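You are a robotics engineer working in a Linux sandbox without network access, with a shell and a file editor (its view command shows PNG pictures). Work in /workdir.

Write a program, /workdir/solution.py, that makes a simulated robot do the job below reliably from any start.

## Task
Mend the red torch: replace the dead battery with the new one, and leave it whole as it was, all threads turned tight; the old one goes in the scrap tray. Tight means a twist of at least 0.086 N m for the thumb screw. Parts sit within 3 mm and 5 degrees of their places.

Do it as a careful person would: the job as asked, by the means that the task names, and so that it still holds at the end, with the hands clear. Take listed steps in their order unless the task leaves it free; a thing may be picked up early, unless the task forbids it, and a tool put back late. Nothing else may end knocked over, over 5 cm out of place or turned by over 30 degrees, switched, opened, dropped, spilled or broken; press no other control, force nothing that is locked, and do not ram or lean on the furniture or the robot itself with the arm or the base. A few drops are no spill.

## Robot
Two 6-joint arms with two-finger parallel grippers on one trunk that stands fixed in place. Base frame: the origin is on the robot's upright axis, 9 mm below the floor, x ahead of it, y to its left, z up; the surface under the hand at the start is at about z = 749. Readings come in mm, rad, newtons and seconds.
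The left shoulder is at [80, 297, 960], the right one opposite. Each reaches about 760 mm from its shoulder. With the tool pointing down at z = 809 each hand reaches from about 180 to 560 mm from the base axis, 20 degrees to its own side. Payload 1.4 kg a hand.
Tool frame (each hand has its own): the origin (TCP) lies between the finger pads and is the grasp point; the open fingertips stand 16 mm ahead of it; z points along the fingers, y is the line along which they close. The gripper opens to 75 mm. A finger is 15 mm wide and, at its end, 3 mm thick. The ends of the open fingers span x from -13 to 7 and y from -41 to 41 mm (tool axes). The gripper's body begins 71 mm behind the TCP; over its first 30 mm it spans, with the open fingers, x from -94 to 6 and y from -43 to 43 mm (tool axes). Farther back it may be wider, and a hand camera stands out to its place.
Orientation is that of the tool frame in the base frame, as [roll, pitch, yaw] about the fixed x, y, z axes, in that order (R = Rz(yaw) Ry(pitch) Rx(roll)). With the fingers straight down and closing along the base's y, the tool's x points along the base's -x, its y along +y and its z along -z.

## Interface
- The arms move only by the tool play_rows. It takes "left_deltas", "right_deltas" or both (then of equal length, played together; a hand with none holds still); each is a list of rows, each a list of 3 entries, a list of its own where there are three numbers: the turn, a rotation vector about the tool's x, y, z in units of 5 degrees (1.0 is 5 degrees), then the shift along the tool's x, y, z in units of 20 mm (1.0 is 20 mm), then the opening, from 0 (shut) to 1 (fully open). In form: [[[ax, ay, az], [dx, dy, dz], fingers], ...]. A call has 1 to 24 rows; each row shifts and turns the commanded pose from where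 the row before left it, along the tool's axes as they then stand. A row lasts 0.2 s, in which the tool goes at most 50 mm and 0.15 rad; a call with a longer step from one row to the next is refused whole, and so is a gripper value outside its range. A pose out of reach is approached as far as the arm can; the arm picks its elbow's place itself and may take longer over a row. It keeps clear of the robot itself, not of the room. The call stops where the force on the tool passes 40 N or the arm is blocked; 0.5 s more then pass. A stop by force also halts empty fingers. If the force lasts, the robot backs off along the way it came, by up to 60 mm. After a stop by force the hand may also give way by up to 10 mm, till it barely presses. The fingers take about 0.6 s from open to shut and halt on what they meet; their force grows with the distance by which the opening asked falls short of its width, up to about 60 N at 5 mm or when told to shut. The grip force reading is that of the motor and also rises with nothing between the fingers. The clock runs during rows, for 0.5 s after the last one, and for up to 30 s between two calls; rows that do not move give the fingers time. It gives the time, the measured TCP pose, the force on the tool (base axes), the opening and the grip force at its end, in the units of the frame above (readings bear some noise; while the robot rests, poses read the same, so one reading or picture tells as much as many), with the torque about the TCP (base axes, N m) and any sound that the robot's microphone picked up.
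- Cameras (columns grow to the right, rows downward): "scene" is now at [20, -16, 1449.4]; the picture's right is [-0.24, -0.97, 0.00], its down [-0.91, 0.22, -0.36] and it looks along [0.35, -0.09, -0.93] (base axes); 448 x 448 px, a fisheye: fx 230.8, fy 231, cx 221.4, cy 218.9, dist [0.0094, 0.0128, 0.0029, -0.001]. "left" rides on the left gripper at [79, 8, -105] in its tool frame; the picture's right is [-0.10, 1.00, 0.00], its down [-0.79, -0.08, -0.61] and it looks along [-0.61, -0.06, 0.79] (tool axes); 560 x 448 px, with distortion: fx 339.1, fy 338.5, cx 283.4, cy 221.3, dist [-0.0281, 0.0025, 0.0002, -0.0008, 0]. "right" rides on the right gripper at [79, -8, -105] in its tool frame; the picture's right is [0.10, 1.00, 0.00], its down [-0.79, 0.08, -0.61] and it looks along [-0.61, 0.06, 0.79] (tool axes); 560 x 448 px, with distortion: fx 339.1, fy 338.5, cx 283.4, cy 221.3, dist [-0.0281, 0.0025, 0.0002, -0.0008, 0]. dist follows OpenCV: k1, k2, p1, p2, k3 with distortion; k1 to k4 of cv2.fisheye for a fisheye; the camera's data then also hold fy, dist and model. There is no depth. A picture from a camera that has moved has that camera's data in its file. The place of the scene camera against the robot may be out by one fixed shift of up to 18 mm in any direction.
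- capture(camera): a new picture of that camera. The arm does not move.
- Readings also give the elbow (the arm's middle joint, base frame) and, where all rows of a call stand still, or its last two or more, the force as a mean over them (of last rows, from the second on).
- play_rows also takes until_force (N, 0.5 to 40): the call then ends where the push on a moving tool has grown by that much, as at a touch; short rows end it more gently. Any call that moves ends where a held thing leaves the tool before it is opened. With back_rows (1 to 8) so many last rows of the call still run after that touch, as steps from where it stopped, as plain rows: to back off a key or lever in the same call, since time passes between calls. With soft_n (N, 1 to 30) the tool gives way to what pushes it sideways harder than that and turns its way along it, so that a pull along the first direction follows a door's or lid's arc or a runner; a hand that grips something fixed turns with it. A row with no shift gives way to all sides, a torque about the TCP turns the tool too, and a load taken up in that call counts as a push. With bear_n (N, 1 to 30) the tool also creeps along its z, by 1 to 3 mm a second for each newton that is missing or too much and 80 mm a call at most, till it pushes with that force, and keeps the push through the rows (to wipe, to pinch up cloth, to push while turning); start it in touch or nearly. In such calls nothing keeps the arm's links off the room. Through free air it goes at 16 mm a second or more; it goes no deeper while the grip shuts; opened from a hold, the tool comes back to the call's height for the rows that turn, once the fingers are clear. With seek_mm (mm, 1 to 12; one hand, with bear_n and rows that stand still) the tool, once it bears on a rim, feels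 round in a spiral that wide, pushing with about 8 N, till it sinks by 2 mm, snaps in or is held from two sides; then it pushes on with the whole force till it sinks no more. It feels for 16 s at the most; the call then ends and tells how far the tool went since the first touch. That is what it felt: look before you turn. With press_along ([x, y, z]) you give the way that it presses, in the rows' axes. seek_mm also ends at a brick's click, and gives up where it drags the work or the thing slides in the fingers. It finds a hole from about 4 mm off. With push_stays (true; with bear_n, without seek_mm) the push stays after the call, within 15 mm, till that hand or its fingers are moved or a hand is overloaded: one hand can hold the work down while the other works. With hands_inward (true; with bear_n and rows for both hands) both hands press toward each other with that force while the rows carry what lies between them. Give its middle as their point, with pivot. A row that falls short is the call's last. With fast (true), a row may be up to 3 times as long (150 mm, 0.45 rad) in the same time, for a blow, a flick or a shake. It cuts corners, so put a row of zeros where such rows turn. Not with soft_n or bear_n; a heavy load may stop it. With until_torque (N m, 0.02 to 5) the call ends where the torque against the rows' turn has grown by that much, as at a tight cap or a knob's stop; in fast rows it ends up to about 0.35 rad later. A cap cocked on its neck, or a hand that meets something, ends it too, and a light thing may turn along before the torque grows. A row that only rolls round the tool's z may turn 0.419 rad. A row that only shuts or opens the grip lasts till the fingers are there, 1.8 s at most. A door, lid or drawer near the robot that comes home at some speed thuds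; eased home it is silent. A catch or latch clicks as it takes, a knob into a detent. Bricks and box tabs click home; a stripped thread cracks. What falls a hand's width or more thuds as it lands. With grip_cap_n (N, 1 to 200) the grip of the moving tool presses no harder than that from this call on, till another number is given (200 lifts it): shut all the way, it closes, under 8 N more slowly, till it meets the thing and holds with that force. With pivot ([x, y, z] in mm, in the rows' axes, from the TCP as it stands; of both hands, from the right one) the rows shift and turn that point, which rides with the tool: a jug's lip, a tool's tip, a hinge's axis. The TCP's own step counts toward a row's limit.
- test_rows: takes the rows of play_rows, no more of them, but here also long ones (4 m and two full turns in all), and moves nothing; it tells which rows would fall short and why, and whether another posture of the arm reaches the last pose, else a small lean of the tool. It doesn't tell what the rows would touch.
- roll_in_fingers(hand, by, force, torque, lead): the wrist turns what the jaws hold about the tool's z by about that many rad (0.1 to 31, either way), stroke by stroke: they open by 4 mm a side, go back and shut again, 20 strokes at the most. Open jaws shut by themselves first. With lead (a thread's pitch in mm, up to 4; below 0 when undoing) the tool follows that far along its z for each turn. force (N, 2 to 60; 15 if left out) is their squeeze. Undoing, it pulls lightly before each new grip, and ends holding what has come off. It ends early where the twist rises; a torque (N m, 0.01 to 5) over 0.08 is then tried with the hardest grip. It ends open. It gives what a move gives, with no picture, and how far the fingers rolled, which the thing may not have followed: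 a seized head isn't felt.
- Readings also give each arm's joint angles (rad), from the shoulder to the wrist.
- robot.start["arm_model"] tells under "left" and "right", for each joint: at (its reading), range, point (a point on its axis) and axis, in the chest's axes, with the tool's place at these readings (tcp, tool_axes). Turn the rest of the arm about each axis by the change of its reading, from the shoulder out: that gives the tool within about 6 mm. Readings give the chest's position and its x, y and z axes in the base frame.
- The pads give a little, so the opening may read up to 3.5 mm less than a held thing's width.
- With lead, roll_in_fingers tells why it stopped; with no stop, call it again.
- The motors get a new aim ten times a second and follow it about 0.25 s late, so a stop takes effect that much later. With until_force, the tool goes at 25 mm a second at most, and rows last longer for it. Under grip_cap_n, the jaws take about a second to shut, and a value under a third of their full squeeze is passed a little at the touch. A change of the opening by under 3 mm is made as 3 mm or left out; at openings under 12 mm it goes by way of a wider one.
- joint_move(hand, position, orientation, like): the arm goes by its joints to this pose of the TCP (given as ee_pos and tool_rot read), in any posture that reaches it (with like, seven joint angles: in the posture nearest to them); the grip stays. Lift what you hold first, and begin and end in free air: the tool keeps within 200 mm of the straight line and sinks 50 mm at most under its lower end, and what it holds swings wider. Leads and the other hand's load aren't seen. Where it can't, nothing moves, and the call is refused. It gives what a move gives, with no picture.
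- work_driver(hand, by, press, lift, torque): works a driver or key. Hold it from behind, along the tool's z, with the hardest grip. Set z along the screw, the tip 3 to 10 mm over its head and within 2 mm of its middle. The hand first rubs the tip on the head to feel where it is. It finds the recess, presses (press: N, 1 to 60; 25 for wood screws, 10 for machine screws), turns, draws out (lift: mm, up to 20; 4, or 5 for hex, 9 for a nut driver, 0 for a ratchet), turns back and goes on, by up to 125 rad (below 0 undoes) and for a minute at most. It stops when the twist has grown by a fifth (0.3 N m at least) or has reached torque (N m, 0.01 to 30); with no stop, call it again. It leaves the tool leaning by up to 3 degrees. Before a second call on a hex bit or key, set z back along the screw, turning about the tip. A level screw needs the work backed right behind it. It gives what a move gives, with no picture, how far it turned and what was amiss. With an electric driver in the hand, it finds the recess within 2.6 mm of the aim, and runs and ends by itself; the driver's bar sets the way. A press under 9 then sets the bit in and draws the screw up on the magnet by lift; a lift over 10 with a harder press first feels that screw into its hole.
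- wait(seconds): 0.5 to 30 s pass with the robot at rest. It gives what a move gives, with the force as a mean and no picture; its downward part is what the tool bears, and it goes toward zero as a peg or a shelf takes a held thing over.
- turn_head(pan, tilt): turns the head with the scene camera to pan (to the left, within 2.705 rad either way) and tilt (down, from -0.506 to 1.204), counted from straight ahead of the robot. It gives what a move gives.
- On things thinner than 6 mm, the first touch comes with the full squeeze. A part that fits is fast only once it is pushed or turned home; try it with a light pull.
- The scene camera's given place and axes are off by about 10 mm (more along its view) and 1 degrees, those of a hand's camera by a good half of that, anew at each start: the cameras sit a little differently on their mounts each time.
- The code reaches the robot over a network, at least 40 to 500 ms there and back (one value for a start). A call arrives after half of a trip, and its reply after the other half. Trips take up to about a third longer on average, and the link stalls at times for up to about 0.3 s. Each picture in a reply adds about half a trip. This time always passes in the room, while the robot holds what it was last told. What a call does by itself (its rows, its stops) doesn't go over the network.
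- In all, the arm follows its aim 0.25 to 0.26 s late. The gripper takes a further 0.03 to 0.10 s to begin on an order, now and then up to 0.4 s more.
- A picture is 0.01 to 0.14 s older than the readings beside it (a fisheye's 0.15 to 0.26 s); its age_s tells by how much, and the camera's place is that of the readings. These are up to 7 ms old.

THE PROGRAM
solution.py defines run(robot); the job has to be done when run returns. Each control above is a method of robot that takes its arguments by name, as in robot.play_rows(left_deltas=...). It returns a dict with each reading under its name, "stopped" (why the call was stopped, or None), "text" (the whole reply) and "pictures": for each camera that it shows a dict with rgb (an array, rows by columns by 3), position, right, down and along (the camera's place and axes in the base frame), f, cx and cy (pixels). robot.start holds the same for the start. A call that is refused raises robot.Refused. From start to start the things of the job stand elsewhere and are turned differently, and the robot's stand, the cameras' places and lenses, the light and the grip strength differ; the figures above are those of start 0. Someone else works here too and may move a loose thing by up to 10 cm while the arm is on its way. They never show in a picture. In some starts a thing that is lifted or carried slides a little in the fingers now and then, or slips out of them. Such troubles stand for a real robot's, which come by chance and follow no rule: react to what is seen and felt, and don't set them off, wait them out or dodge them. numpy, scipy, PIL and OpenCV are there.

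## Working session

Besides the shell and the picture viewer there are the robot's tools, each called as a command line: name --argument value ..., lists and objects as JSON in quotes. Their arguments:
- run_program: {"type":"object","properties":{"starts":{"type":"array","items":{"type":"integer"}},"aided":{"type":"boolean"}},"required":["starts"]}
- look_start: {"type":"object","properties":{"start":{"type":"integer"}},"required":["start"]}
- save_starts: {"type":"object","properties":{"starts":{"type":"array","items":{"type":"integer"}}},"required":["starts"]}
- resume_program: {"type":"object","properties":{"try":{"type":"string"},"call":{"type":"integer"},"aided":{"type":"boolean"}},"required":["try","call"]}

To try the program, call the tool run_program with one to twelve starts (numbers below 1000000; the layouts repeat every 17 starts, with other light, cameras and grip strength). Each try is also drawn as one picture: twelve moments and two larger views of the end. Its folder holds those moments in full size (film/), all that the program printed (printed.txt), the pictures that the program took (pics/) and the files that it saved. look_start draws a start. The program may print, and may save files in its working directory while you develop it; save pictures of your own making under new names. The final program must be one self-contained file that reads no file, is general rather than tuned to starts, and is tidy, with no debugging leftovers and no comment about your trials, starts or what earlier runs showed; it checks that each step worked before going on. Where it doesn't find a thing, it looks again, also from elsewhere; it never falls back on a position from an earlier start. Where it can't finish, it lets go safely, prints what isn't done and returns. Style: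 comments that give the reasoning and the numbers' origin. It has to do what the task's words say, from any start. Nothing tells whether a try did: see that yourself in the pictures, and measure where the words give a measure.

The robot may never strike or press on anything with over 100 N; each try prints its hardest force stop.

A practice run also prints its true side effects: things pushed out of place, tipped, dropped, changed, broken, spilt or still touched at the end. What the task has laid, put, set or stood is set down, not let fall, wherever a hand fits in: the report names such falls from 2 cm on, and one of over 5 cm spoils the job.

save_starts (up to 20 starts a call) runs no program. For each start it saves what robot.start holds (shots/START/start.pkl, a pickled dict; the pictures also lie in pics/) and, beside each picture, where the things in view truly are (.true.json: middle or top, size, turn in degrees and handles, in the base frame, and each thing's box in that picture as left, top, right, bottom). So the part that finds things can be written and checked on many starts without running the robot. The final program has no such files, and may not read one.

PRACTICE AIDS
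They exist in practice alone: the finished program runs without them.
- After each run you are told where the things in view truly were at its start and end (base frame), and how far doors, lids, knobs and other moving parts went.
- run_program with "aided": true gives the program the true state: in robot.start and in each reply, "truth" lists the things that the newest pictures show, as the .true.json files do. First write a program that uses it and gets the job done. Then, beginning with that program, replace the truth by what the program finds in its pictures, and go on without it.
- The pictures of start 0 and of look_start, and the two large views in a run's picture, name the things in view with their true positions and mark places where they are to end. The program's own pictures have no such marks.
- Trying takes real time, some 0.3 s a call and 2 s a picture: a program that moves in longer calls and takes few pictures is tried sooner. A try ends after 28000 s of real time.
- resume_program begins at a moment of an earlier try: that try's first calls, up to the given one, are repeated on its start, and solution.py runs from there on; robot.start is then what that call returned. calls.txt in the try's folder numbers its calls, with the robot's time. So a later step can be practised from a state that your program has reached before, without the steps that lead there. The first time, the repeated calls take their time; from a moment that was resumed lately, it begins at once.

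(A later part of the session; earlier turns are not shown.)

```bash
cd /workdir && cat src/85_opening.py && cat dev/dry.py
```

```text
# ---------------------------------------------------------------------------------------------
# Taking the torch apart
# ---------------------------------------------------------------------------------------------

def draw(arm, height):
    """Draws the held part off its seat. If the torch comes along, it is set down again."""
    name, T = arm.held, arm.intent[0]
    arm.press(raised(T, height), 0 * UP, 4)
    if drawn_out(arm) < 8:
        arm.press(T, 0 * UP, 4)
        let_go(arm, "body", SEATED)
        arm.belief.put(name, PARTS[name].seat, SEATED, "body")
        raise Trouble(f"the {name} sticks")
    watch(arm)


def unseat_cover(move, name):
    """Lifting the cover prises the clip off the body's half of the handle; it stays on the cover's."""
    take_hold(move, name)
    move.arm.belief.loosen("clip", spread(1.5, 1.5))
    draw(move.arm, 45)


def unseat_lamp(move, name):
    take_hold(move, name)
    draw(move.arm, 25)


def unseat_keeper(move, name):
    """The keeper's peg holds more than the torch weighs, so it is rocked off like a tooth while
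    the fingertips press on the battery."""
    arm, belief = move.arm, move.arm.belief
    T = raised(belief.pose(name) @ move.grasp, -2.5)
    arm.grip(27)
    arm.press(T, -8 * UP)
    take_hold(move, name, 60)
    pivot = belief.pose("body") @ PARTS[name].seat
    arm.rig.sounds.clear()
    for angle in (5, 9, -6, 14, -9):
        arm.press(pivot @ turn("y", -angle) @ inv(pivot) @ T, -8 * UP)
        if arm.rig.heard("pop"):
            break
    arm.press(T, 0 * UP)
    draw(arm, 25)


@contextlib.contextmanager
def held_down(arm, spots, force):
    """Presses the torch into its cradle with the shut fingertips, beside the other hand, on one
    of the spots (in the torch's frame, the best first)."""
    belief, other = arm.belief, arm.rig.other(arm)
    space, points = Space(arm.rig, []), hand_points(arm.hand, 0)
    space.things += [(belief.shape[other.held], inv(raised(belief.pose(other.held), h))) for h in (25, 50)]
    other_hand = gripper(other.hand, round(other.opening), False)

    def merit(T):
        X = apply(T, points)
        apart = min(other_hand.gap(apply(inv(raised(other.pose, h)), X)) for h in (-15, 0, 20, 40))
        return min(arm.room(T), apart, 3 * space.gap(X[points[:, 2] < -10]), 15)

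    # The hand lies low and on its side, so that it passes under the other one.
    ways = itertools.product((58, 50, 43), (90, 110, 70), apply(belief.pose("body"), spots),
                             sorted(range(-48, 49, 8), key=abs), (1, -1))
    T = max((shift(*p) @ pointing(bearing(p - arm.shoulder) + swing, lean) @ turn("z", side * roll) @ shift(0, 0, -TIP)
             for lean, roll, p, swing, side in ways), key=merit)
    dev_say("hold", merit(T), T)  #DEV
    if merit(T) < 2:
        raise Trouble("there is no room to hold the torch down")
    away = raised(T @ shift(0, 0, -70), 40)
    arm.travel(away, 0)
    try:
        see(arm)
        arm.move(raised(T, 14))
        see(arm)
        arm.settle(raised(T, 8), 1.5)
        arm.press(T, -force * UP)
        yield
    finally:
        arm.press(raised(T, 12), 0 * UP, 15)
        arm.move(away)


def unseat_battery(move, name):
    """The battery sits tighter than the torch weighs, so the other hand holds the torch down."""
    arm = move.arm
    take_hold(move, name)
    with held_down(arm.rig.other(arm), [(22, 2, 14), (-91, -5, 14)], 15):  # on the bulkhead or the pillar
        T = arm.pose
        for height in (10, 20, 30, 45, 60, 75, 90):
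            arm.press(raised(T, height), 0 * UP, 4)
            if arm.pose[2, 3] > T[2, 3] + 34:
                break
    if drawn_out(arm) < 25:
        raise Trouble(f"the {name} sticks")
    watch(arm)


def put_aside(rig, name, unseat):
    """Moves a part from the torch to the bench, clear of the places where the batteries will change hands."""
    belief = rig.belief
    if belief.parent[name] != "body":
        return
    rig.bench.kept = []
    for battery, goals, care in (("dead battery", tray_places(belief), 1),
                                 ("new battery", [belief.pose("body") @ BATTERY_SEAT], 8)):
        with contextlib.suppress(Trouble):
            rig.bench.kept += [apply(move.goal, BATTERY.skin) for move in plan(rig, battery, goals, care, [name])]
    move = fetch(rig, name, unseat=unseat)
    set_down(move.arm, move.goal)


def tray_places(belief):
    return [belief.pose("tray") @ shift(0, 0, 4) @ turn("z", yaw) for yaw in (0, 180)]


def in_tray(belief, name):
    X = belief.skin(name, "tray")
    return (np.abs(X).max(0) < (68, 46, 52)).all() and X[:, 2].min() < 8


def scrap(rig, name):
    belief = rig.belief
    for _ in range(3):
        if in_tray(belief, name):
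            return
        move = fetch(rig, name, tray_places(belief), unseat=unseat_battery)
        set_down(move.arm, move.goal, "tray")
    raise Trouble(f"the {name} doesn't stay in the tray")
"""kinematic dry run of the whole job: python3 dev/dry.py [shift seed] [starts]"""
exec(open('/workdir/dev/lib.py').read())
SEED=int(sys.argv[1]);starts=[int(a) for a in sys.argv[2:]] or [0,170,1,2,3,4,5,6,176,7,8,9,179,213,10,180,11,12,13,14,184,15,16,220]
class G: pass
def dev_say(*a):
    if a[0]=='hold': G.hold.append(round(a[1]))
    if os.environ.get('V'): builtins.print(*a)
def dev_true(*a): pass
def check(arm):
    b=arm.belief;T=arm.pose;H=hand_points(arm.hand,round(arm.opening));X=apply(T,H);L=apply(T,b.skin(arm.held,arm.hand)) if arm.held else X[:0];A=np.vstack([X,L])
    for k,v in (('leaf',arm.rig.bench.from_leaflets(A).min()),('wall',370-A[:,0].max()),('room',arm.room(T)),('apart',arm.apart(T,arm.rig.other(arm).pose)),('body',Space(arm.rig,[arm.hand]).gap(X[H[:,2]<-10]))):
        if G.step==1 and k in('room','wall'): continue
        if k=='apart':
            if v>0 or 'travel' not in [f.name for f in traceback.extract_stack()]: continue
            o=arm.rig.other(arm);v=norm(X[:,None]-apply(o.pose,hand_points(o.hand,round(o.opening)))).min()
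        if v<G.worst.get(k,(1e9,))[0]: G.worst[k]=(v,G.step,arm.hand[0]+'/'+[f.name for f in traceback.extract_stack() if f.name not in('check','drive','<lambda>','move','press','settle')][-1][:8])
    if os.environ.get('B'):
        for n,sh in b.shape.items():
            if not b.rides_on(n,[arm.hand]) and (g:=sh.gap(apply(inv(b.pose(n)),X[H[:,2]<-10])))<3: builtins.print(G.step,arm.hand,n,round(g,1),ff(T[:3,3],0),ff(b.pose(n)[:3,3],0))
        if G.step>1 and arm.room(T)<-14: builtins.print(G.step,arm.hand,'room',ff(T[:3,3],0),'q',ff(arm.joints(T)[0],0),round(arm.joints(T)[1]),ff(apply(b.value['cradle']@T,HAND_BALLS[:,:3])[:,0]-HAND_BALLS[:,3],0))
def drive(self,points,**o):
    for T,push,jaws in points:
        q=self.aim(T,-self.belief.load[self.hand]*UP)
        if jaws is not None: self.jaws=jaws
        for P in line(self.read,forward(self.hand,q)[0],25,8):
            self.belief.read[self.hand]=self.command=P
            if not self.held: self.belief.opening[self.hand]=self.jaws
            check(self)
    self.intent=points[-1][:2]
Arm.drive=drive
def grip(self,jaws,force=None): self.jaws=jaws;self.belief.opening[self.hand]=jaws or G.w
Arm.grip=grip;Arm.twist=0.2;Rig.heard=lambda *a:True
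Arm.follow=lambda self,poses,jaws=None:self.drive([(T,0*UP,jaws) for T in poses])
_th=take_hold
def take_hold(move,name,squeeze=None): G.w=move.part.width;_th(move,name,squeeze)
fetch.__defaults__=(None,1,take_hold)
see=lambda *a:None;watch=see;sits=lambda arm,name,seat,*a:arm.belief.put(name,seat,SEATED,arm.belief.parent[name]) or True
clip_offset=lambda arm:go(arm, raised(over(arm, CLIP_TOP), 40), 50) or 0
def unmoved(arm,name):
    b=arm.belief
    if SEED and name==G.victim and G.step>=7 and b.parent[name]=='cradle' and sys._getframe(1).f_code.co_name in('reach_for','lower'):
        G.victim=None;P=b.pose(name)
        for _ in range(30):
            d=G.rng.uniform(60,100)*turn('z',G.rng.uniform(0,360))[:2,0];b.put(name,shift(*d)@P@turn('z',G.rng.uniform(-20,20)),LYING,'cradle');X=b.skin(name,'cradle')
            if Space(arm.rig,[name,'left','right']).gap(X)>12 and X[:,1].min()>-235 and X[:,0].max()<325: G.moved=name+' to '+ff(b.pose(name)[:2,3],0);return False
        b.put(name,P,LYING,'cradle')
    return True
drawn_out=lambda arm:Fitting(arm,'body',PARTS[arm.held].seat).height
def look(self): self.belief.value[self.name]=self.seat(self.belief.parent[self.name]);self.screw=self.belief.pose(self.name)
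Knob.look=look
_sd=set_down
def set_down(arm,goal,onto=None):
    if not onto: G.places.append(arm.held[0]+arm.hand[0].upper()+ff(to_vector(goal)[[0,1]]/10,0).replace(' ',','))
    _sd(arm,goal,onto)
if SEED: held_down=lambda *a:contextlib.nullcontext()
def one(s):
    rig=fake(s);b=rig.belief;G.worst={};G.hold=[];G.places=[];G.step=1;G.rng=np.random.default_rng([s,SEED]);G.moved='';err=''
    G.victim=os.environ.get('VICTIM') or G.rng.choice(['cover','lamp','keeper','new battery','dead battery'])
    for h in SIDE: b.value[h+' sag']*=0;b.value[h+' trim']*=0
    try:
        lf,rig.bench.leaflets=rig.bench.leaflets,[]
        for arm in rig.arms[::-1]:
            for point,distance,swing in (((-60,-90,0),360,-40),((-90,-60,0),340,35),((-20,0,50),210,0)):
                T=arm.view(np.array(point),distance,swing=swing);rig.bench.leaflets=lf;go(arm,T)
        for G.step,(what,f,*a) in enumerate(STEPS[1:11 if SEED else None],2):
            if SEED and G.step<4: b.put(a[0],SOCKETS[a[0]],LYING,'block')
            else: f(rig,*a)
        withdraw(rig)
    except Trouble as e: err=f' !!! {G.step} {e}'
    lim=dict(leaf=10,wall=5,room=-12,apart=45,body=2)
    if SEED: lim=dict(leaf=8,wall=0,room=-20,apart=30,body=-2)
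    if SEED and not err and all(v>=lim[k] for k,(v,_,_) in G.worst.items()): return
    return (f"{s} {G.moved} " if SEED else f"{s} {' '.join(G.places)} h{G.hold} ")+' '.join(f'{k}{v:.0f}@{st}{h}' for k,(v,st,h) in G.worst.items() if v<lim[k])+err
with multiprocessing.Pool(2) as p:
    for r in p.imap(one,starts): r and builtins.print(r,flush=True)
```

```bash
cd /workdir && cat src/10_geometry.py src/15_kinematics.py src/20_shapes.py src/25_models.py
```

```text
import contextlib
import functools
import itertools
from typing import NamedTuple

import cv2
import numpy as np
from scipy.optimize import lsq_linear
from scipy.spatial import ConvexHull
from scipy.spatial.transform import Rotation

# ---------------------------------------------------------------------------------------------
# Poses are 4 x 4 matrices, lengths are mm, angles are degrees unless a name says otherwise.
# ---------------------------------------------------------------------------------------------

DEG = np.pi / 180
UP = np.array([0.0, 0.0, 1.0])


def shift(x=0.0, y=0.0, z=0.0):
    T = np.eye(4)
    T[:3, 3] = x, y, z
    return T


def turn(axis, degrees):
    i, j = {"x": (1, 2), "y": (2, 0), "z": (0, 1)}[axis]
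    T = np.eye(4)
    T[i, i] = T[j, j] = np.cos(degrees * DEG)
    T[j, i] = np.sin(degrees * DEG)
    T[i, j] = -T[j, i]
    return T


def inv(T):
    out = np.eye(4)
    out[:3, :3] = T[:3, :3].T
    out[:3, 3] = -T[:3, :3].T @ T[:3, 3]
    return out


def from_vector(v):
    """The pose of six numbers: a shift in mm and a rotation vector in degrees."""
    T = shift(*v[:3])
    T[:3, :3] = cv2.Rodrigues(np.asarray(v[3:6], float) * DEG)[0]
    return T


def to_vector(T):
    return np.r_[T[:3, 3], Rotation.from_matrix(T[:3, :3]).as_rotvec() / DEG]


def apply(T, points):
    """Points moved by one pose, or a list of points moved by each of many poses."""
    return np.asarray(points, float) @ np.swapaxes(T[..., :3, :3], -1, -2) + (T[..., None, :3, 3] if T.ndim > 2 else T[:3, 3])


def between(A, B, share):
    """A pose on the straight way from A to B."""
    T = A @ from_vector(np.r_[0, 0, 0, to_vector(inv(A) @ B)[3:] * share])
    T[:3, 3] += (B[:3, 3] - A[:3, 3]) * share
    return T


def line(A, B, mm, degrees):
    """The straight way from A to B in steps no longer than given."""
    v = to_vector(inv(A) @ B)
    n = int(max(norm(v[:3]) / mm, norm(v[3:]) / degrees)) + 1
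    return [between(A, B, (k + 1) / n) for k in range(n)]


def raised(T, height):
    return shift(0, 0, height) @ T


def bearing(v):
    return np.arctan2(v[1], v[0]) / DEG


def yaw_of(T):
    return bearing(T[:, 0])


def lean_of(T):
    return np.arccos(np.clip(T[2, 2], -1, 1)) / DEG


def wrap(degrees):
    return (degrees + 180) % 360 - 180


def norm(v):
    return np.linalg.norm(v, axis=-1)


def unit(v):
    return v / (norm(v)[..., None] + 1e-12)


def ramp(v, zero, one):
    return np.clip((v - zero) / (one - zero), 0, 1)
# ---------------------------------------------------------------------------------------------
# Arm kinematics. Link lengths and joint ranges are those of robot.start["arm_model"].
# ---------------------------------------------------------------------------------------------

SIDE = {"left": 1, "right": -1}
WRIST = np.array([-44.0, 0.0, -166.33])  # where the last two axes meet, in the tool frame
UPPER_ARM, FOREARM, FOREARM_BEND = 264.0, np.hypot(245, 60), np.arctan2(60, 245) / DEG
JOINT_LOW = np.array([-148, -88, FOREARM_BEND + 3, -88, 2, -118])
JOINT_HIGH = np.array([173, 118, 150, 88, 178, 118])  # the elbow stops before the hand meets the shoulder
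STIFFNESS = np.array([80, 80, 80, 10, 10, 10]) * DEG  # N m per degree, measured under known loads
FRICTION = np.array([0.1, 0.27, 0.15, 0.12, 0.16, 0.17])  # degrees by which a joint stops short
LEAST_BEND = 17  # a straighter elbow gains only 5 mm of reach and is read up to 12 degrees wrong
FULL_OPENING = 75.0
TIP = 16.0  # the fingertips stand this far ahead of the TCP


def shoulder(hand):
    return np.array([60.0, 300.0 * SIDE[hand], 960.0])


def pointing(yaw, pitch=0.0, roll=0.0):
    """The tool pointing down, its camera looking toward 'yaw', the fingers swung that way by 'pitch'."""
    return turn("z", yaw) @ turn("y", -pitch) @ turn("x", roll) @ turn("y", 180)


def forward(hand, q):
    """The tool pose at joint angles q, and a point on each joint's axis and its direction."""
    s = SIDE[hand]
    chain = ((shoulder(hand), "z", -s, 0), ((20, 0, 0), "y", 1, 0), ((0, 0, UPPER_ARM), "y", 1, 90),
             ((245, 0, 60), "y", 1, 90), ((0, 0, -74), "x", s, 90), ((0, 0, 0), "z", s, 0))
    T, points, axes = np.eye(4), [], []
    for (link, axis, sign, zero), angle in zip(chain, q):
        T = T @ shift(*link) @ turn(axis, sign * (angle - zero))
        points.append(T[:3, 3])
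        axes.append(sign * T[:3, "xyz".index(axis)])
    return T @ shift(*WRIST) @ turn("y", 180), np.array(points), np.array(axes)


def inverse(hand, T, least_bend=0.0):
    """Joint angles for one tool pose or many, and the mm by which the arm could stretch further.
    Where that is below 0, the angles bring the wrist as near as it gets."""
    s, R = SIDE[hand], T[..., :3, :3]
    x, y, z = np.moveaxis(R @ WRIST + T[..., :3, 3] - shoulder(hand), -1, 0)
    azimuth = np.arctan2(y, x)
    cos, sin = np.cos(azimuth)[..., None], np.sin(azimuth)[..., None]
    ahead, aside = cos * R[..., 0, :] + sin * R[..., 1, :], cos * R[..., 1, :] - sin * R[..., 0, :]
    pitch = np.arctan2(-ahead[..., 2], -R[..., 2, 2])
    swing, roll = np.arcsin(np.clip(aside[..., 2], -1, 1)), np.arctan2(-aside[..., 0], aside[..., 1])
    out, up = np.hypot(x, y) - 20 + 74 * np.sin(pitch), z + 74 * np.cos(pitch)
    c = (out ** 2 + up ** 2 - UPPER_ARM ** 2 - FOREARM ** 2) / (2 * UPPER_ARM * FOREARM)
    bend = np.arccos(np.clip(c, -1, np.cos(least_bend * DEG)))
    q1 = (np.arctan2(out, up) - np.arctan2(FOREARM * np.sin(bend), UPPER_ARM + FOREARM * np.cos(bend))) / DEG
    q2 = bend / DEG + FOREARM_BEND
    q = [-s * azimuth / DEG, q1, q2, pitch / DEG + 180 - q1 - q2, 90 + s * swing / DEG, s * roll / DEG]
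    return np.stack(q, -1), (UPPER_ARM + FOREARM) * np.cos(least_bend * DEG / 2) - np.hypot(out, up)


def jacobian(hand, q, point=0 * UP):
    """The shift and turn of a point of the tool for one degree of each joint."""
    T, points, axes = forward(hand, q)
    return np.c_[np.cross(axes, apply(T, point) - points) * DEG, axes].T


def torques(hand, q, point):
    """The joints' torques in N m for each newton that acts on a point of the tool."""
    T, points, axes = forward(hand, q)
    return np.cross(axes, apply(T, point) - points) / 1000
# ---------------------------------------------------------------------------------------------
# Shapes: every thing is a union of coloured convex solids, so its outline can be predicted
# for any camera and fitted to the edges of a picture.
# ---------------------------------------------------------------------------------------------

ANY, RED, DARK, PALE, METAL, YELLOW, WOOD, SHADE, MIRROR, UNSURE = range(10)


class Solid:
    """The convex hull of some points. 'outline' and 'creases' weigh its two kinds of edge in a
    fit; with both at 0 it only hides what lies behind it."""

    def __init__(self, points, colour, outline=1.0, creases=0.0):
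        self.points = np.asarray(points, float)
        self.colour, self.outline, self.creases = colour, outline, creases


def box(xs, ys, zs, *style):
    return Solid(list(itertools.product(xs, ys, zs)), *style)


def ring(radius, corners=24):
    a = (np.arange(corners) + 0.5) * 2 * np.pi / corners
    # The corners stand out a little, so that the polygon straddles the circle.
    return radius * (1 + (np.pi / corners) ** 2 / 3) * np.c_[np.cos(a), np.sin(a)]


def post(x, y, radius, zs, *style, corners=24):
    return Solid([(x + u, y + v, z) for z in zs for u, v in ring(radius, corners)], *style)


def hole(x, y, radius, z):
    """A hole's mouth in a face at the height z. Pegs are aimed at it, so its edge counts double."""
    return post(x, y, radius, (z + 0.02, z + 0.06), SHADE, 2, corners=16)


def prism(outline, zs, *style):
    return Solid([(x, y, z) for z in zs for x, y in outline], *style)


class Shape:
    def __init__(self, solids):
        self.solids = solids
        self.points = np.vstack([s.points for s in solids])
        planes, edges, self.first = [], [], []
        point_count = 0
        for k, solid in enumerate(solids):
            hull = ConvexHull(solid.points)
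            # The hull comes in triangles; those in one plane make one face.
            equations = hull.equations * [1, 1, 1, 0.01]
            same = norm(equations[:, None] - equations[None]) < 1e-4
            kept, face = np.unique(same.argmax(1), return_inverse=True)
            face = face + len(planes)
            self.first.append(len(planes))
            planes.extend(hull.equations[kept])
            for a, (corners, neighbours) in enumerate(zip(hull.simplices, hull.neighbors)):
                for c, b in enumerate(neighbours):
                    if face[a] < face[b]:
                        edges.append((*(np.delete(corners, c) + point_count), face[a], face[b], k))
            point_count += len(solid.points)
        self.planes, self.edges = np.array(planes), np.array(edges)
        self.first.append(len(planes))
        self.colour, self.outline, self.creases = (
            np.array([getattr(s, key) for s in solids]) for key in ("colour", "outline", "creases"))
        self.middle = np.array([(s.points.min(0) + s.points.max(0)) / 2 for s in solids])
        self.radius = np.array([norm(s.points - m).max() for s, m in zip(solids, self.middle)])
        # Points about 10 mm apart on its edges, for keeping it clear of other things.
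        ends = self.points[self.edges[:, :2]]
        skin = np.vstack([np.linspace(a, b, int(norm(a - b) / 10) + 2) for a, b in ends])
        self.skin = skin[np.unique(np.floor(skin / 7), axis=0, return_index=True)[1]]

    def gap(self, points):
        """The distance to the nearest of the points: 40 at most, less near corners, below 0 inside."""
        outside = np.maximum(self.points.min(0) - points, points - self.points.max(0)).max(1)
        heights = points[outside < 40] @ self.planes[:, :3].T + self.planes[:, 3]
        return np.maximum.reduceat(heights, self.first[:-1], axis=1).min(initial=40)

    def cast(self, origin, rays):
        """Distance, colour and face normal where each unit ray first meets the shape."""
        distance = np.full(len(rays), np.inf)
        colour = np.full(len(rays), ANY)
        normal = np.zeros((len(rays), 3))
        to_middle = self.middle - origin
        near = norm(to_middle) ** 2 - (rays @ to_middle.T) ** 2 < self.radius ** 2
        for k in np.flatnonzero(near.any(0)):
            which = np.flatnonzero(near[:, k])
            planes = self.planes[self.first[k]:self.first[k + 1]]
            slope = rays[which] @ planes[:, :3].T + 1e-12
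            t = -(planes[:, :3] @ origin + planes[:, 3]) / slope
            entries = np.where(slope < 0, t, -np.inf)
            enter, leave = entries.max(1), np.where(slope > 0, t, np.inf).min(1)
            hit = (enter < leave) & (enter > 0) & (enter < distance[which])
            distance[which[hit]], colour[which[hit]] = enter[hit], self.colour[k]
            normal[which[hit]] = planes[entries[hit].argmax(1), :3]
        return distance, colour, normal


def cast(scene, rays):
    """Shape.cast for a list of (shape, its pose in the camera frame)."""
    distance = np.full(len(rays), np.inf)
    colour = np.full(len(rays), ANY)
    normal = np.zeros((len(rays), 3))
    for shape, T in scene:
        d, c, n = shape.cast(inv(T)[:3, 3], rays @ T[:3, :3])
        nearer = d < distance
        distance[nearer], colour[nearer], normal[nearer] = d[nearer], c[nearer], n[nearer] @ T[:3, :3].T
    return distance, colour, normal
# ---------------------------------------------------------------------------------------------
# The gripper and the things of the job. Dimensions were measured from many-view pictures.
# ---------------------------------------------------------------------------------------------

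BOTH = np.array([-1.0, 1.0])


def camera_mount(hand):
    """The stated place of a hand camera in its tool frame."""
    s = SIDE[hand]
    right, along = unit(np.array([-0.0978 * s, 0.9952, 0])), unit(np.array([-0.6091, -0.0598 * s, 0.7908]))
    T = shift(79.26, 7.03, -103.7) if hand == "left" else shift(79.62, -7.62, -104.95)
    T[:3, :3] = Rotation.from_matrix(np.c_[right, np.cross(along, right), along]).as_matrix()
    return T


def finger(with_rack):
    """One finger, its pad at y = 0 and its back toward +y. One of the two carries a rack on
    the camera's side."""
    kink = [(5.8, 0.33, -9.4), (-33.2, 0.9, -16.1), (-33.2, 5.9, -16.1), (6.87, 7.03, -12.4)]
    tip = [(x, y + t, z) for x, y, z in ((5.8, 0, 16), (-4.95, 0, 16), (-15.3, -0.2, 4)) for t in (0, 2.78)]
    back = [(6.7, 22.73, -50.1), (4.7, 24.43, -60.7)] if with_rack else [(6.8, 24.62, -54.3), (6.9, 24.54, -62.4)]
    out = [Solid(tip + kink, DARK), Solid(kink + back + [(5.8, 1, -61), (-75, 3.5, -63), (-75, 23.5, -63)], DARK)]
    if with_rack:
        out += [box((1.57, 7.95), (-33, 22), (-64.82, -72), DARK), box((-20, 9), (-36.5, 26), (-66, -80), UNSURE, 0)]
    return out


@functools.lru_cache(maxsize=None)
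def gripper(hand, opening, with_edges):
    solids = [box((-94, 0.18), 42.6 * BOTH, (-71.03, -110), DARK)]
    for s in (1, -1):
        solids += [Solid((f.points + [0, opening / 2 + 0.41, 0]) * [1, s, 1], f.colour, f.outline)
                   for f in finger(s == SIDE[hand])]
    if not with_edges:
        solids = [Solid(f.points + 0.5 * np.sign(f.points - f.points.mean(0)), UNSURE, 0) for f in solids]
    return Shape(solids)


@functools.lru_cache(maxsize=None)
def hand_points(hand, opening):
    """Points on the whole hand, from the fingertips to the wrist, for keeping it clear of things."""
    points = []
    for z in (16, 10, 4, -4, -12, -22, -34, -44, -52, -65):
        back, thickness = np.interp(z, (-52, -35, -16, 16), (-94, -55, -33, -5)), np.interp(z, (-50, -12, 4), (24, 7, 3))
        points += [(x, s * (opening / 2 + y), z) for x in np.linspace(back, 6, int(2 - back / 25))
                   for y in (0, thickness) for s in BOTH]
    points += itertools.product(np.linspace(-94, 6, 5), np.linspace(-43, 43, 4), (-71, -95))
    points += [(u - 44, v, z) for u, v in ring(30, 8) for z in (-130, -165, -200)]
    points += [(x, 0, -120) for x in (5, 30, 55)]  # the camera's rod, then its housing
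    return np.vstack([points, apply(camera_mount(hand), box(11 * BOTH, 11 * BOTH, (-30, -4), DARK).points)])


# Middle and radius of balls round wrist, camera, gripper and fingers. They keep ahead of the
# robot's chest (base frame) and short of the wall at the bench's end (cradle's frame). The last
# number is how much more each needs beside the beam that carries the shoulders.
HAND_BALLS = np.array([(*WRIST, 62, 0), (85, 0, -125, 36, 18), (-50, 0, -80, 58, 25), (0, 0, -10, 50, 25)])
CHEST_X, BEAM_TOP, WALL_X = 148, 920, 352

# The torch's frame lies in the plane where its two halves meet, on its axis and half way along
# it: x toward the lens, y toward the handle, z up.
SPLIT = 39.9  # the height of that plane over the table


def arch(x, half_width, height, corner):
    a = np.linspace(0, np.pi / 2, 7)
    return [(x, s * (half_width - corner + corner * np.cos(t)), height - corner + corner * np.sin(t))
            for s in BOTH for t in a] + [(x, s * half_width, 0) for s in BOTH]


def half_case():
    arches = [arch(-114, 27.9, 27.7, 11.7), arch(49.6, 27.9, 27.7, 11.7), arch(66.4, 31.1, 31.1, 31.1),
              arch(98.5, 38.6, 38.6, 38.6), arch(113.5, 38.8, 38.8, 38.8)]
    handle = ([(-100.5, 24), (-88.2, 24), (-86.1, 56), (-88.1, 67.6), (-98.5, 62.5)],
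              [(-88.1, 56), (18.2, 56), (18.2, 67.6), (-88.1, 67.6)],
              [(33.3, 24), (48.7, 24), (24.3, 64.5), (18.2, 67.6), (13.8, 56)])
    return ([Solid(a + b, RED) for a, b in zip(arches, arches[1:])]
            + [prism(outline, (1.5, 9.2), RED) for outline in handle])


def battery_shape(colour, *extra):
    return Shape([box((-45.6, 33), 21.8 * BOTH, (0, 28.5), colour, 1, 1), box((33, 45.6), 21.8 * BOTH, (0, 28.5), DARK),
                  *extra])


COVER_TOP, BLOCK_TOP, PEG = 27.7, 29.5, 8.5
SCREWS = {"front screw": shift(40, 0, -4.7), "rear screw": shift(-102, 0, -4.7)}  # their tips when tight
SOCKETS = {"front screw": shift(25, 0, 3), "rear screw": shift(-25, 0, 3)}  # and when they stand in the block
COVER = Shape(half_case() + [box((-32.3, 24.3), 15.2 * BOTH, (26.7, 27.8), PALE)]  # the window
              + [hole(*T[:2, 3], 2.5, COVER_TOP) for T in SCREWS.values()]
              + [box(-36 + s * np.array([26.5, 29]), (56, 68), (0, 13), RED, 0) for s in BOTH])
BODY = Shape([Solid(s.points * [1, 1, -1], RED) for s in half_case()] + [
    box((16, 36), (-30, -20), (-12, -3), UNSURE, 0),  # the switch
    Solid([(x, u, v) for x, r in ((60, 17), (80, 29), (100, 36), (114, 37)) for u, v in ring(r, 12)],
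          UNSURE, 0),  # the reflector mirrors whatever is near
    box((-95.3, -81), 14 * BOTH, (-1, 12.5), RED, 0),  # the keeper's pillar and its two cheeks
    box((-95.3, -81), (11.5, 14), (12, 16.5), UNSURE, 0), box((-95.3, -81), (-11.5, -14), (12, 16.5), UNSURE, 0),
    box((14.3, 26.9), 21.2 * BOTH, (-1, 12.4), RED, 1, 1),  # the bulkhead with its white + and -
    box((17.1, 24.3), (16.3, 18.4), (12, 12.6), PALE), box((19.6, 21.7), (13.8, 21), (12, 12.6), PALE),
    box((17.3, 23.9), (-16.3, -13), (12, 12.6), PALE)])
CRADLE = Shape([box((-125.9, 44), 40.7 * BOTH, (0, 15.9), WOOD, 1, 1),
                box((-125.9, -114.4), 29.5 * BOTH, (15.9, 28.9), WOOD, 1, 1)]
               + [box(xs, (29.5 * s, 40.7 * s), (15.9, 28.9), WOOD, 1, 1)
                  for s in BOTH for xs in ((-125.9, -83.8), (5.9, 44))])
BLOCK = Shape([box(40 * BOTH, 15 * BOTH, (0, BLOCK_TOP), WOOD, 1, 1)]
              + [hole(*T[:2, 3], 2.8, BLOCK_TOP) for T in SOCKETS.values()])
SCREW = Shape([post(0, 0, 8.85, (44.9, 45), METAL), post(0, 0, 8.85, (36, 44.9), MIRROR, 0.7),
               post(0, 0, 2, (0, 36), MIRROR, 0.7, corners=12)])
CLIP = Shape([box(25.85 * BOTH, 8.85 * BOTH, (0, 21), DARK, 1, 0.5)])
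LAMP = Shape([box(26.5 * BOTH, 17 * BOTH, (0, 8.2), PALE, 1, 1)] + [hole(20.5, 10 * s, 2.13, 8.2) for s in BOTH])
KEEPER = Shape([box(18.1 * BOTH, 11 * BOTH, (0, 9.2), DARK, 1, 0.5), post(-11.3, 0, 2.8, (8, 9.3), UNSURE, 0, corners=12)])
BATTERY = battery_shape(YELLOW)
TERMINAL = np.array([40, 12, 28.5])  # the red dot on its top
DEAD_BATTERY = battery_shape(DARK, box((26, 47), (0, 23), (24, 31), UNSURE, 0))  # a crust on one terminal
TRAY = Shape([prism([(u + 59 * np.sign(u), v + 36.5 * np.sign(v)) for u, v in ring(7, 16)], (0, 24.6), METAL, 1, 1)])
# An A3 sheet that leans back on a prop, from the middle of its foot line, with some to spare.
LEAFLET = Shape([Solid([(x, y, z) for x in 225 * BOTH for y, z in ((-8, 0), (130, 275), (200, 0))], PALE)])


def placed(shape, T):
    return [Solid(apply(T, s.points), s.colour, s.outline, s.creases) for s in shape.solids]


CLIP_SEAT, CLIP_TOP = shift(-36, 62, -8), (-36, 62, 13)
WHOLE_TORCH = Shape(CRADLE.solids + [solid for shape, T in ((BODY, shift()), (COVER, shift()), (CLIP, CLIP_SEAT),
                                                           *((SCREW, T) for T in SCREWS.values()))
                                     for solid in placed(shape, shift(0, 0, SPLIT) @ T)])


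class Part(NamedTuple):
    """A part's frame lies in the middle of its foot. The jaws close along its y."""
    shape: Shape
    seat: np.ndarray  # its place in the torch's frame
    width: float
    weight: float  # N
    squeeze: float  # N
    grip: tuple  # x and z of the fingertips, chosen so that they clear the torch at the seat
    parking: tuple  # about where it waits on the bench
    offsets: tuple = (0,)  # how far short of 'grip' a stretched arm may take it


BATTERY_SEAT = shift(-34.2, 0, -17.1)
PARTS = {
    "body": Part(BODY, shift(), 55.8, 3.0, 55, (-15, -9), (0, 0)),
    "cover": Part(COVER, shift(), 55.8, 1.5, 30, (0, 5), (-140, -150)),
    "clip": Part(CLIP, CLIP_SEAT, 17.7, 0.1, 30, (0, 10), (0, -120)),
    "lamp": Part(LAMP, shift(-0.2, 0, 12.7), 33.8, 0.2, 30, (8, 2.5), (-110, 130)),
    "keeper": Part(KEEPER, shift(-77.6, 0, 13.2), 21.6, 0.1, 40, (5, 2.5), (-150, 100)),
    "dead battery": Part(DEAD_BATTERY, BATTERY_SEAT, 43.6, 2.8, 50, (0, 19), (30, -140), (0, 12, 24, 33)),
    "new battery": Part(BATTERY, BATTERY_SEAT, 43.6, 2.8, 50, (0, 19), (30, -140), (0, 12, 24, 33)),
    **{name: Part(SCREW, T, 17, 0.1, 25, (0, 37), (-195, 0)) for name, T in SCREWS.items()},
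}
```

```bash
cd /workdir && cat src/60_planning.py src/70_handling.py
```

```text
# ---------------------------------------------------------------------------------------------
# Planning which hand takes a part how, and where it puts it
# ---------------------------------------------------------------------------------------------

class Move(NamedTuple):
    arm: Arm
    reach: np.ndarray  # the tool in the part's frame before the jaws shut
    grasp: np.ndarray  # and once they have turned the part square to them
    goal: np.ndarray
    part: Part  # as it lies
    jaws: float  # their opening while they reach for it


# The ways to hold a battery, as turns that bring the jaws' line to y: across its width, across a
# diagonal (33 degrees from that), across its thickness, and that also when it stands on end.
# With each goes the roll that takes it past its next tipping point on the way to lying flat.
HOLDS = ([(np.eye(4), 0), (turn("x", 180), -66)]
         + [(turn("x", s * roll), -s * tip) for roll, tip in ((33, 10), (90, 48), (147, 34)) for s in BOTH]
         + [(turn("y", s * 90) @ turn("x", 90), -60) for s in BOTH])


def as_it_lies(name, T):
    """A part the way it offers itself to the jaws at the pose T, its own frame in that one's, and
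    the roll with which to set it down."""
    part, (hold, tip) = PARTS[name], max(HOLDS, key=lambda way: way[0][2, :3] @ T[2, :3])
    if not tip:
        return part, hold, tip
    posture = standing(part.shape, hold)
    _, y, z = apply(posture, part.shape.solids[0].points).T
    posture = shift(0, -(y.min() + y.max()) / 2) @ posture
    shape = Shape([solid for solid in placed(part.shape, posture) if solid.outline])
    widest = min(z[y > y.max() - 1].max(), z[y < y.min() + 1].max())
    return part._replace(shape=shape, width=np.ptp(y), grip=(0, widest - 7), offsets=(0,)), posture, tip


def grasp_pose(part, yaw, pitch, offset=0, skew=0, roll=0):
    x, z = part.grip
    z = max(z, 1.5 + 5.8 * np.sin(abs(pitch) * DEG))  # a leaning fingertip has one corner lower
    # A leaning pad trails behind its tip, so the tip goes that much further.
    ahead = min(part.shape.points[:, 2].max() - z, 20) / 2 * np.tan(pitch * DEG) - offset
    return (shift(x, 0, z) @ turn("z", yaw) @ shift(ahead) @ turn("x", roll) @ pointing(skew, pitch)
            @ shift(0, 0, -TIP))


def free_places(rig, name, kept):
    """Poses on the bare bench where a part has room all round, and what each costs."""
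    belief = rig.belief
    x, y, yaw = (a.ravel() for a in np.meshgrid(np.arange(-380, 260, 20), np.arange(-270, 180, 20), np.arange(0, 360, 15)))
    poses = np.array([turn("z", a) for a in yaw])
    poses[:, 0, 3], poses[:, 1, 3] = x, y
    skin = belief.skin(name, name)
    skin = skin[np.unique(np.floor(skin[:, :2] / 12), axis=0, return_index=True)[1]]
    outlines = apply(poses, skin)
    taken = [apply(inv(T), shape.skin) for shape, T in Space(rig, [name]).things]
    room, spare = (rig.bench.clearance(outlines, np.vstack(taken + more)).min(1) for more in ([], kept))
    cost = norm(np.c_[x, y] - PARTS[name].parking) / 200 + np.abs(wrap(yaw)) / 360 + ramp(room, 40, 18) + 3 * (spare < 25)
    # Someone may shift a part by 10 cm: toward a leaflet, or to within 20 cm of the trunk, where no hand gets.
    from_trunk = [norm(np.c_[x, y] - arm.shoulder[:2]) for arm in rig.arms] + [(belief.value["cradle"] @ poses)[:, 0, 3]]
    cost += 2 * ramp(rig.bench.from_leaflets(outlines).min(1), 110, 20) + 2 * ramp(np.min(from_trunk, axis=0), 330, 230)
    order = np.argsort(cost)
    order = order[room[order] > 18]
    kept = order[np.unique(np.c_[x // 60, y // 60, yaw // 30][order], axis=0, return_index=True)[1]]
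    return poses[kept], cost[kept]


def plan(rig, name, goals=None, care=1, without=(), snug=False):
    """The cheapest chain of moves that takes a part to one of the goals, or with none given to a
    free place. Where one grasp can't serve both ends, the part is set down on the way and taken
    anew. 'care' weighs how much an upright, central grasp matters at the goal. 'without' names
    things that will be out of the way. With 'snug' the fingertips may brush the part's neighbours."""
    belief = rig.belief
    here, seated = belief.pose(name), belief.rides_on(name, ["body"])
    free, free_cost = free_places(rig, name, rig.bench.kept if goals is None else [])
    part, posture, tip = as_it_lies(name, here)
    if tip and goals is not None:
        raise Trouble(f"the {name} has tipped over")
    # Narrow jaws come down on the torch's rim, where wide ones might shut on its walls.
    here, jaws = here @ inv(posture), round(part.width + 10) if snug or seated else wide_open(part)
    places = free @ standing(part.shape, turn("x", tip)) if tip else free
    places = places if goals is None else np.concatenate([places, goals])

    # Columns are grasps. Rows are places, the first of them being the ways to reach for the part.
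    styles = list(itertools.product((0, 180), (*range(0, 57, 4), -10, -20), part.offsets[:1 if seated else None]))
    askew = [(0, 0)] if seated else list(itertools.product(range(-30, 31, 10), (0, -10, 10)))
    reaches = np.array([[grasp_pose(part, *style, *way) for style in styles] for way in askew])
    grasps = reaches[askew.index((0, 0))]
    tools = np.concatenate([here @ reaches, places[:, None] @ grasps])
    row = np.arange(len(tools))
    at_start, given = row < len(askew), row >= len(askew) + len(free)
    at_goal = ~at_start if goals is None else given
    awkward = np.array([max(pitch / 50, -pitch / 20) + offset / 30 for _, pitch, offset in styles])
    extra = np.r_[np.abs(askew) @ [1 / 7, 1 / 4], free_cost, np.zeros(given.sum())]
    cost = 0.5 + extra[:, None] + np.select([given, at_start & seated], [care, 8], 1)[:, None] * awkward
    room = np.hstack([arm.room(tools) for arm in rig.arms])
    cost = np.where(room > -4, np.tile(cost, 2) + 2 * ramp(room, 12, -4), np.inf)
    # At the torch the left hand comes from behind, where neither reflector nor handle hides its work.
    cost[given & (care > 1) | at_start & seated, len(styles):] += 6

    space = Space(rig, [name, *without])

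    @functools.lru_cache(maxsize=None)
    def clear(row, column):
        arm = rig.arms[column // len(styles)]
        T, points = tools[row, column % len(styles)], hand_points(arm.hand, jaws if at_start[row] else round(part.width + 14 * (not tip)))
        X, above_tips = apply(T, points), points[:, 2] < 0
        nested = given[row] or at_start[row] and (seated or snug)
        return (X[above_tips, 2].min() > 6 and arm.apart(T, rest_pose(rig.other(arm))) > norm(part.shape.points).max() - 10
                and space.gap(X[above_tips | (not nested)]) > (-2 if snug and at_start[row] else 4)
                and space.gap(X[points[:, 2] < -70]) > (4 if snug else 12) and X[:, 0].max() < WALL_X + 10 * snug
                and (not at_start[row] or part.shape.gap(apply(inv(here), X)) > 2))

    while True:
        to_go = np.where(at_goal, 0, np.inf)
        for _ in range(4):
            arriving = cost + np.where(at_start, np.inf, to_go)[:, None]
            leaving = cost + arriving.min(0)
            to_go = np.where(at_goal, 0, leaving.min(1))
        first = to_go[at_start].argmin()
        if np.isinf(to_go[first]):
            if not snug:
                return plan(rig, name, goals, care, without, True)
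            raise Trouble(f"no hand can take the {name} from where it is to where it has to go")
        chain = []
        while not at_goal[first]:
            column = leaving[first].argmin()
            chain.append((first, column, arriving[:, column].argmin()))
            first = chain[-1][2]
        blocked = [(row, column) for a, column, b in chain for row in (a, b) if not clear(row, column)]
        if not blocked:
            break
        cost[tuple(zip(*blocked))] = np.inf
    dev_say("plan", name, *[(rig.arms[c // len(styles)].hand, styles[c % len(styles)], askew[a] if at_start[a] else '', round(room[a, c]), ff(to_vector(places[b - len(askew)])[[0, 1, 5]], 0)) for a, c, b in chain])  #DEV
    moves = []
    for a, column, b in chain:
        hand, style = divmod(column, len(styles))
        reach, grasp = inv(posture) @ [reaches[a, style] if at_start[a] else grasps[style], grasps[style]]
        moves.append(Move(rig.arms[hand], reach, grasp, places[b - len(askew)] @ posture, part, jaws))
    return moves


def wide_open(part):
    return min(round(1.4 * part.width + 16), FULL_OPENING)
# ---------------------------------------------------------------------------------------------
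# Taking parts up and setting them down
# ---------------------------------------------------------------------------------------------

PADS = shift(-1, 0, TIP - 4)  # where the pads bear on a part, in the tool frame


def lies_flat(T):
    return lean_of(T) < 9 and T[2, 3] < 8


def unmoved(arm, name):
    """Looks whether a loose thing still is where it was, unless that is hidden from here. If it
    isn't, it is searched for."""
    belief, shape = arm.belief, arm.belief.shape[name]
    before, picture = belief.pose(name), see(arm)
    view = belief.pose(picture.camera)
    X = apply(inv(view) @ before, shape.skin)
    shown = picture.shows(picture.project(X)) & (cast(belief.scene(view, [name]), unit(X))[0] > norm(X))
    if belief.rides_on(name, ["body"]) or name in PARTS and shown.mean() < 0.45:
        return True
    belief.loosen(name, LYING)
    fallen = not lies_flat(before)
    enough = 0.75 if fallen else 0.55
    if belief.fit(picture, [name], enough) < enough and not spot(arm.rig, picture, name, shape, before, fallen):
        find(arm.rig, name, shape, before, name in PARTS)
        return False
    return norm(to_vector(inv(before) @ belief.pose(name))) < 8


def reach_for(rig, name, goals=None, care=1):
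    """Plans a part's way and brings the open jaws round it. Returns the moves."""
    belief = rig.belief
    for _ in range(6):
        moves = plan(rig, name, goals, care)
        arm, reach, _, _, part, jaws = moves[0]
        above = part.shape.points[:, 2].max() - part.grip[1] + 6
        go(arm, raised(belief.pose(name) @ reach, above + 28), jaws)
        if unmoved(arm, name):
            arm.move(raised(belief.pose(name) @ reach, above))
            if unmoved(arm, name):
                arm.settle(raised(belief.pose(name) @ reach, above), 2)
                arm.settle(belief.pose(name) @ reach, 1)
                return moves
    raise Trouble(f"the {name} doesn't stay where it is seen")


def holding(arm):
    return abs(arm.opening - arm.held_width) < 3


def take_hold(move, name, squeeze=None):
    """Shuts the jaws, which centre the part between them and turn it square."""
    arm, belief, part = move.arm, move.arm.belief, move.part
    arm.grip(0, squeeze or part.squeeze)
    for _ in range(2):
        if 0.4 < arm.opening - part.width < 10:  # friction holds it askew
            arm.grip(min(arm.opening + 6, FULL_OPENING))
            arm.grip(0)
    if abs(arm.opening - part.width) > 3:
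        arm.grip(move.jaws)
        if belief.parent[name] == "cradle":
            arm.rig.lost.add(name)
        raise Trouble(f"the jaws didn't get hold of the {name}")
    kept = from_vector(to_vector(belief.pose(name, arm.hand) @ move.reach) * [1, 0, 1, 0, 1, 0])
    belief.put(name, kept @ inv(move.grasp), SEATED, arm.hand)
    belief.loosen(name, spread([1, 0.15, 0.8], [0.25, 0.6, 0.3]), move.grasp @ PADS)
    arm.held, arm.held_width, belief.load[arm.hand] = name, part.width, part.weight


def watch(arm):
    """Looks at the torch and at how the held part sits in the fingers, where it may have slid."""
    belief, name = arm.belief, arm.held
    if not holding(arm):
        raise Trouble(f"the {name} has slipped out")
    picture, pads, slide = see(arm), inv(belief.value[name]) @ PADS, spread([1, 0, 1], [0, 1.5, 0])
    belief.loosen(name, 0.4 * slide, pads)
    share = belief.fit(picture, [name], 0.7)
    if share < 0.7:
        guesses = [PADS @ turn("y", angle) @ inv(pads) for angle in range(-30, 31, 10)]
        if not belief.refit(picture, name, guesses, spread([3, 0.5, 3], [2, 4.5, 2]), pads, max(share + 0.12, 0.55)):
            belief.fit(picture, [name])


def open_jaws(arm, onto, sigma):
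    """Opens the jaws with no strain left in the arm, so that the hand doesn't jump."""
    belief, name = arm.belief, arm.held
    belief.load[arm.hand] = 0.0
    arm.press(arm.pose, 0 * UP, 12)
    belief.attach(name, onto, sigma)
    arm.held = None
    arm.grip(min(arm.opening + 14, FULL_OPENING))


def let_go(arm, onto, sigma):
    open_jaws(arm, onto, sigma)
    if abs(arm.pose[2, 1]) > 0.3:  # the part leans on the lower finger, which eases it down
        arm.move(arm.pose @ shift(0, 0, -20), 3)
    arm.move(raised(arm.pose, 45))


def lower(arm, goal, onto=None):
    """Carries the held part to a place on the bench, or in a thing, which may get moved meanwhile."""
    belief, name = arm.belief, arm.held
    place = inv(belief.pose(onto or "cradle")) @ goal
    for _ in range(4):
        go(arm, raised(belief.pose(onto or "cradle") @ place, 36 if onto else 20) @ inv(belief.value[name]))
        watch(arm)
        if not onto or unmoved(arm, onto):
            break
    T = belief.pose(onto or "cradle") @ place @ inv(belief.value[name])
    if arm.room(T) < -25:
        raise Trouble(f"the place for the {name} is out of reach")
    arm.move(raised(T, 8), 15)
    belief.load[arm.hand] = 0.0
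    arm.press(raised(T, -2), -1.0 * UP)
    if apply(arm.pose - T, arm.point)[2] > 7:
        raise Trouble(f"something is in the way under the {name}")


def set_down(arm, goal, onto=None):
    name = arm.held
    lower(arm, goal, onto)
    let_go(arm, "cradle", LYING + spread(1, [1, 3, 1]))
    unmoved(arm, name)


def fetch(rig, name, goals=None, care=1, unseat=take_hold):
    """Takes a part up, by way of other places if need be, so that it can go to one of the goals.
    Returns that last move. 'unseat' takes it out of the torch."""
    for _ in range(6):
        move, *more = reach_for(rig, name, goals, care)
        (unseat if rig.belief.parent[name] == "body" else take_hold)(move, name)
        if not more:
            return move
        set_down(move.arm, move.goal)
    raise Trouble(f"the {name} doesn't get to where it has to go")


class Fitting:
    """The held part on its way into a seat, which is given in the frame of another thing."""

    def __init__(self, arm, frame, seat):
        self.arm, self.belief, self.name, self.frame, self.seat = arm, arm.belief, arm.held, frame, seat

    def tool(self, height, x=0.0, y=0.0):
        return self.belief.pose(self.frame) @ shift(x, y, height) @ self.seat @ inv(self.belief.value[self.name])

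    @property
    def height(self):
        return (self.belief.pose(self.name, self.frame) - self.seat)[2, 3]

    def sink(self, height, within, twist=0):
        """Lowers the part to a height. The arm lands within about a millimetre; if the part
        catches on the way, it is rubbed lightly across the spot till it drops in."""
        self.arm.press(self.tool(height), 0 * UP, 3)
        caught = self.height
        dev_say("down", caught)  #DEV
        if caught > height + within:
            star = [r * turn("z", a + twist)[:2, 0] for a in (0, 60, 120) for r in (1, 2, 1, 0, -1, -2, -1, 0)]
            self.arm.drive([(self.tool(caught, *2.5 * p), -1.1 * UP, None) for p in star])
            self.arm.press(self.tool(height), 0 * UP)
            dev_say("rubbed", self.height)  #DEV
        return self.height < height + within

    def enter(self, rim):
        """Brings the part over its seat and down past the height 'rim', where it can catch."""
        arm = self.arm
        go(arm, self.tool(rim + 22))
        watch(arm)
        for attempt in range(5):
            arm.settle(self.tool(rim + 5), 0.8)
            watch(arm)
            arm.settle(self.tool(rim + 3), 0.6)
            dev_say("hover", inv(self.seat) @ self.belief.pose(self.name, self.frame))  #DEV
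            # The first step is short, so that a part that catches isn't turned in the fingers.
            if all(self.sink(max(rim - depth, 1.5), 3.2, 25 * attempt) for depth in (5, 9)):
                return
            jolted(self.belief)
        raise Trouble(f"the {self.name} doesn't go in")


def drawn_out(arm):
    """How far the held part is over its seat. A part that sticks brings the torch up with it."""
    belief = arm.belief
    belief.loosen("body", spread([2, 1, 4], [3, 3, 0.5]))
    see(arm)
    height = Fitting(arm, "body", PARTS[arm.held].seat).height
    dev_say("out", height, belief.pose("body"))  #DEV
    jolted(belief)
    return height
```

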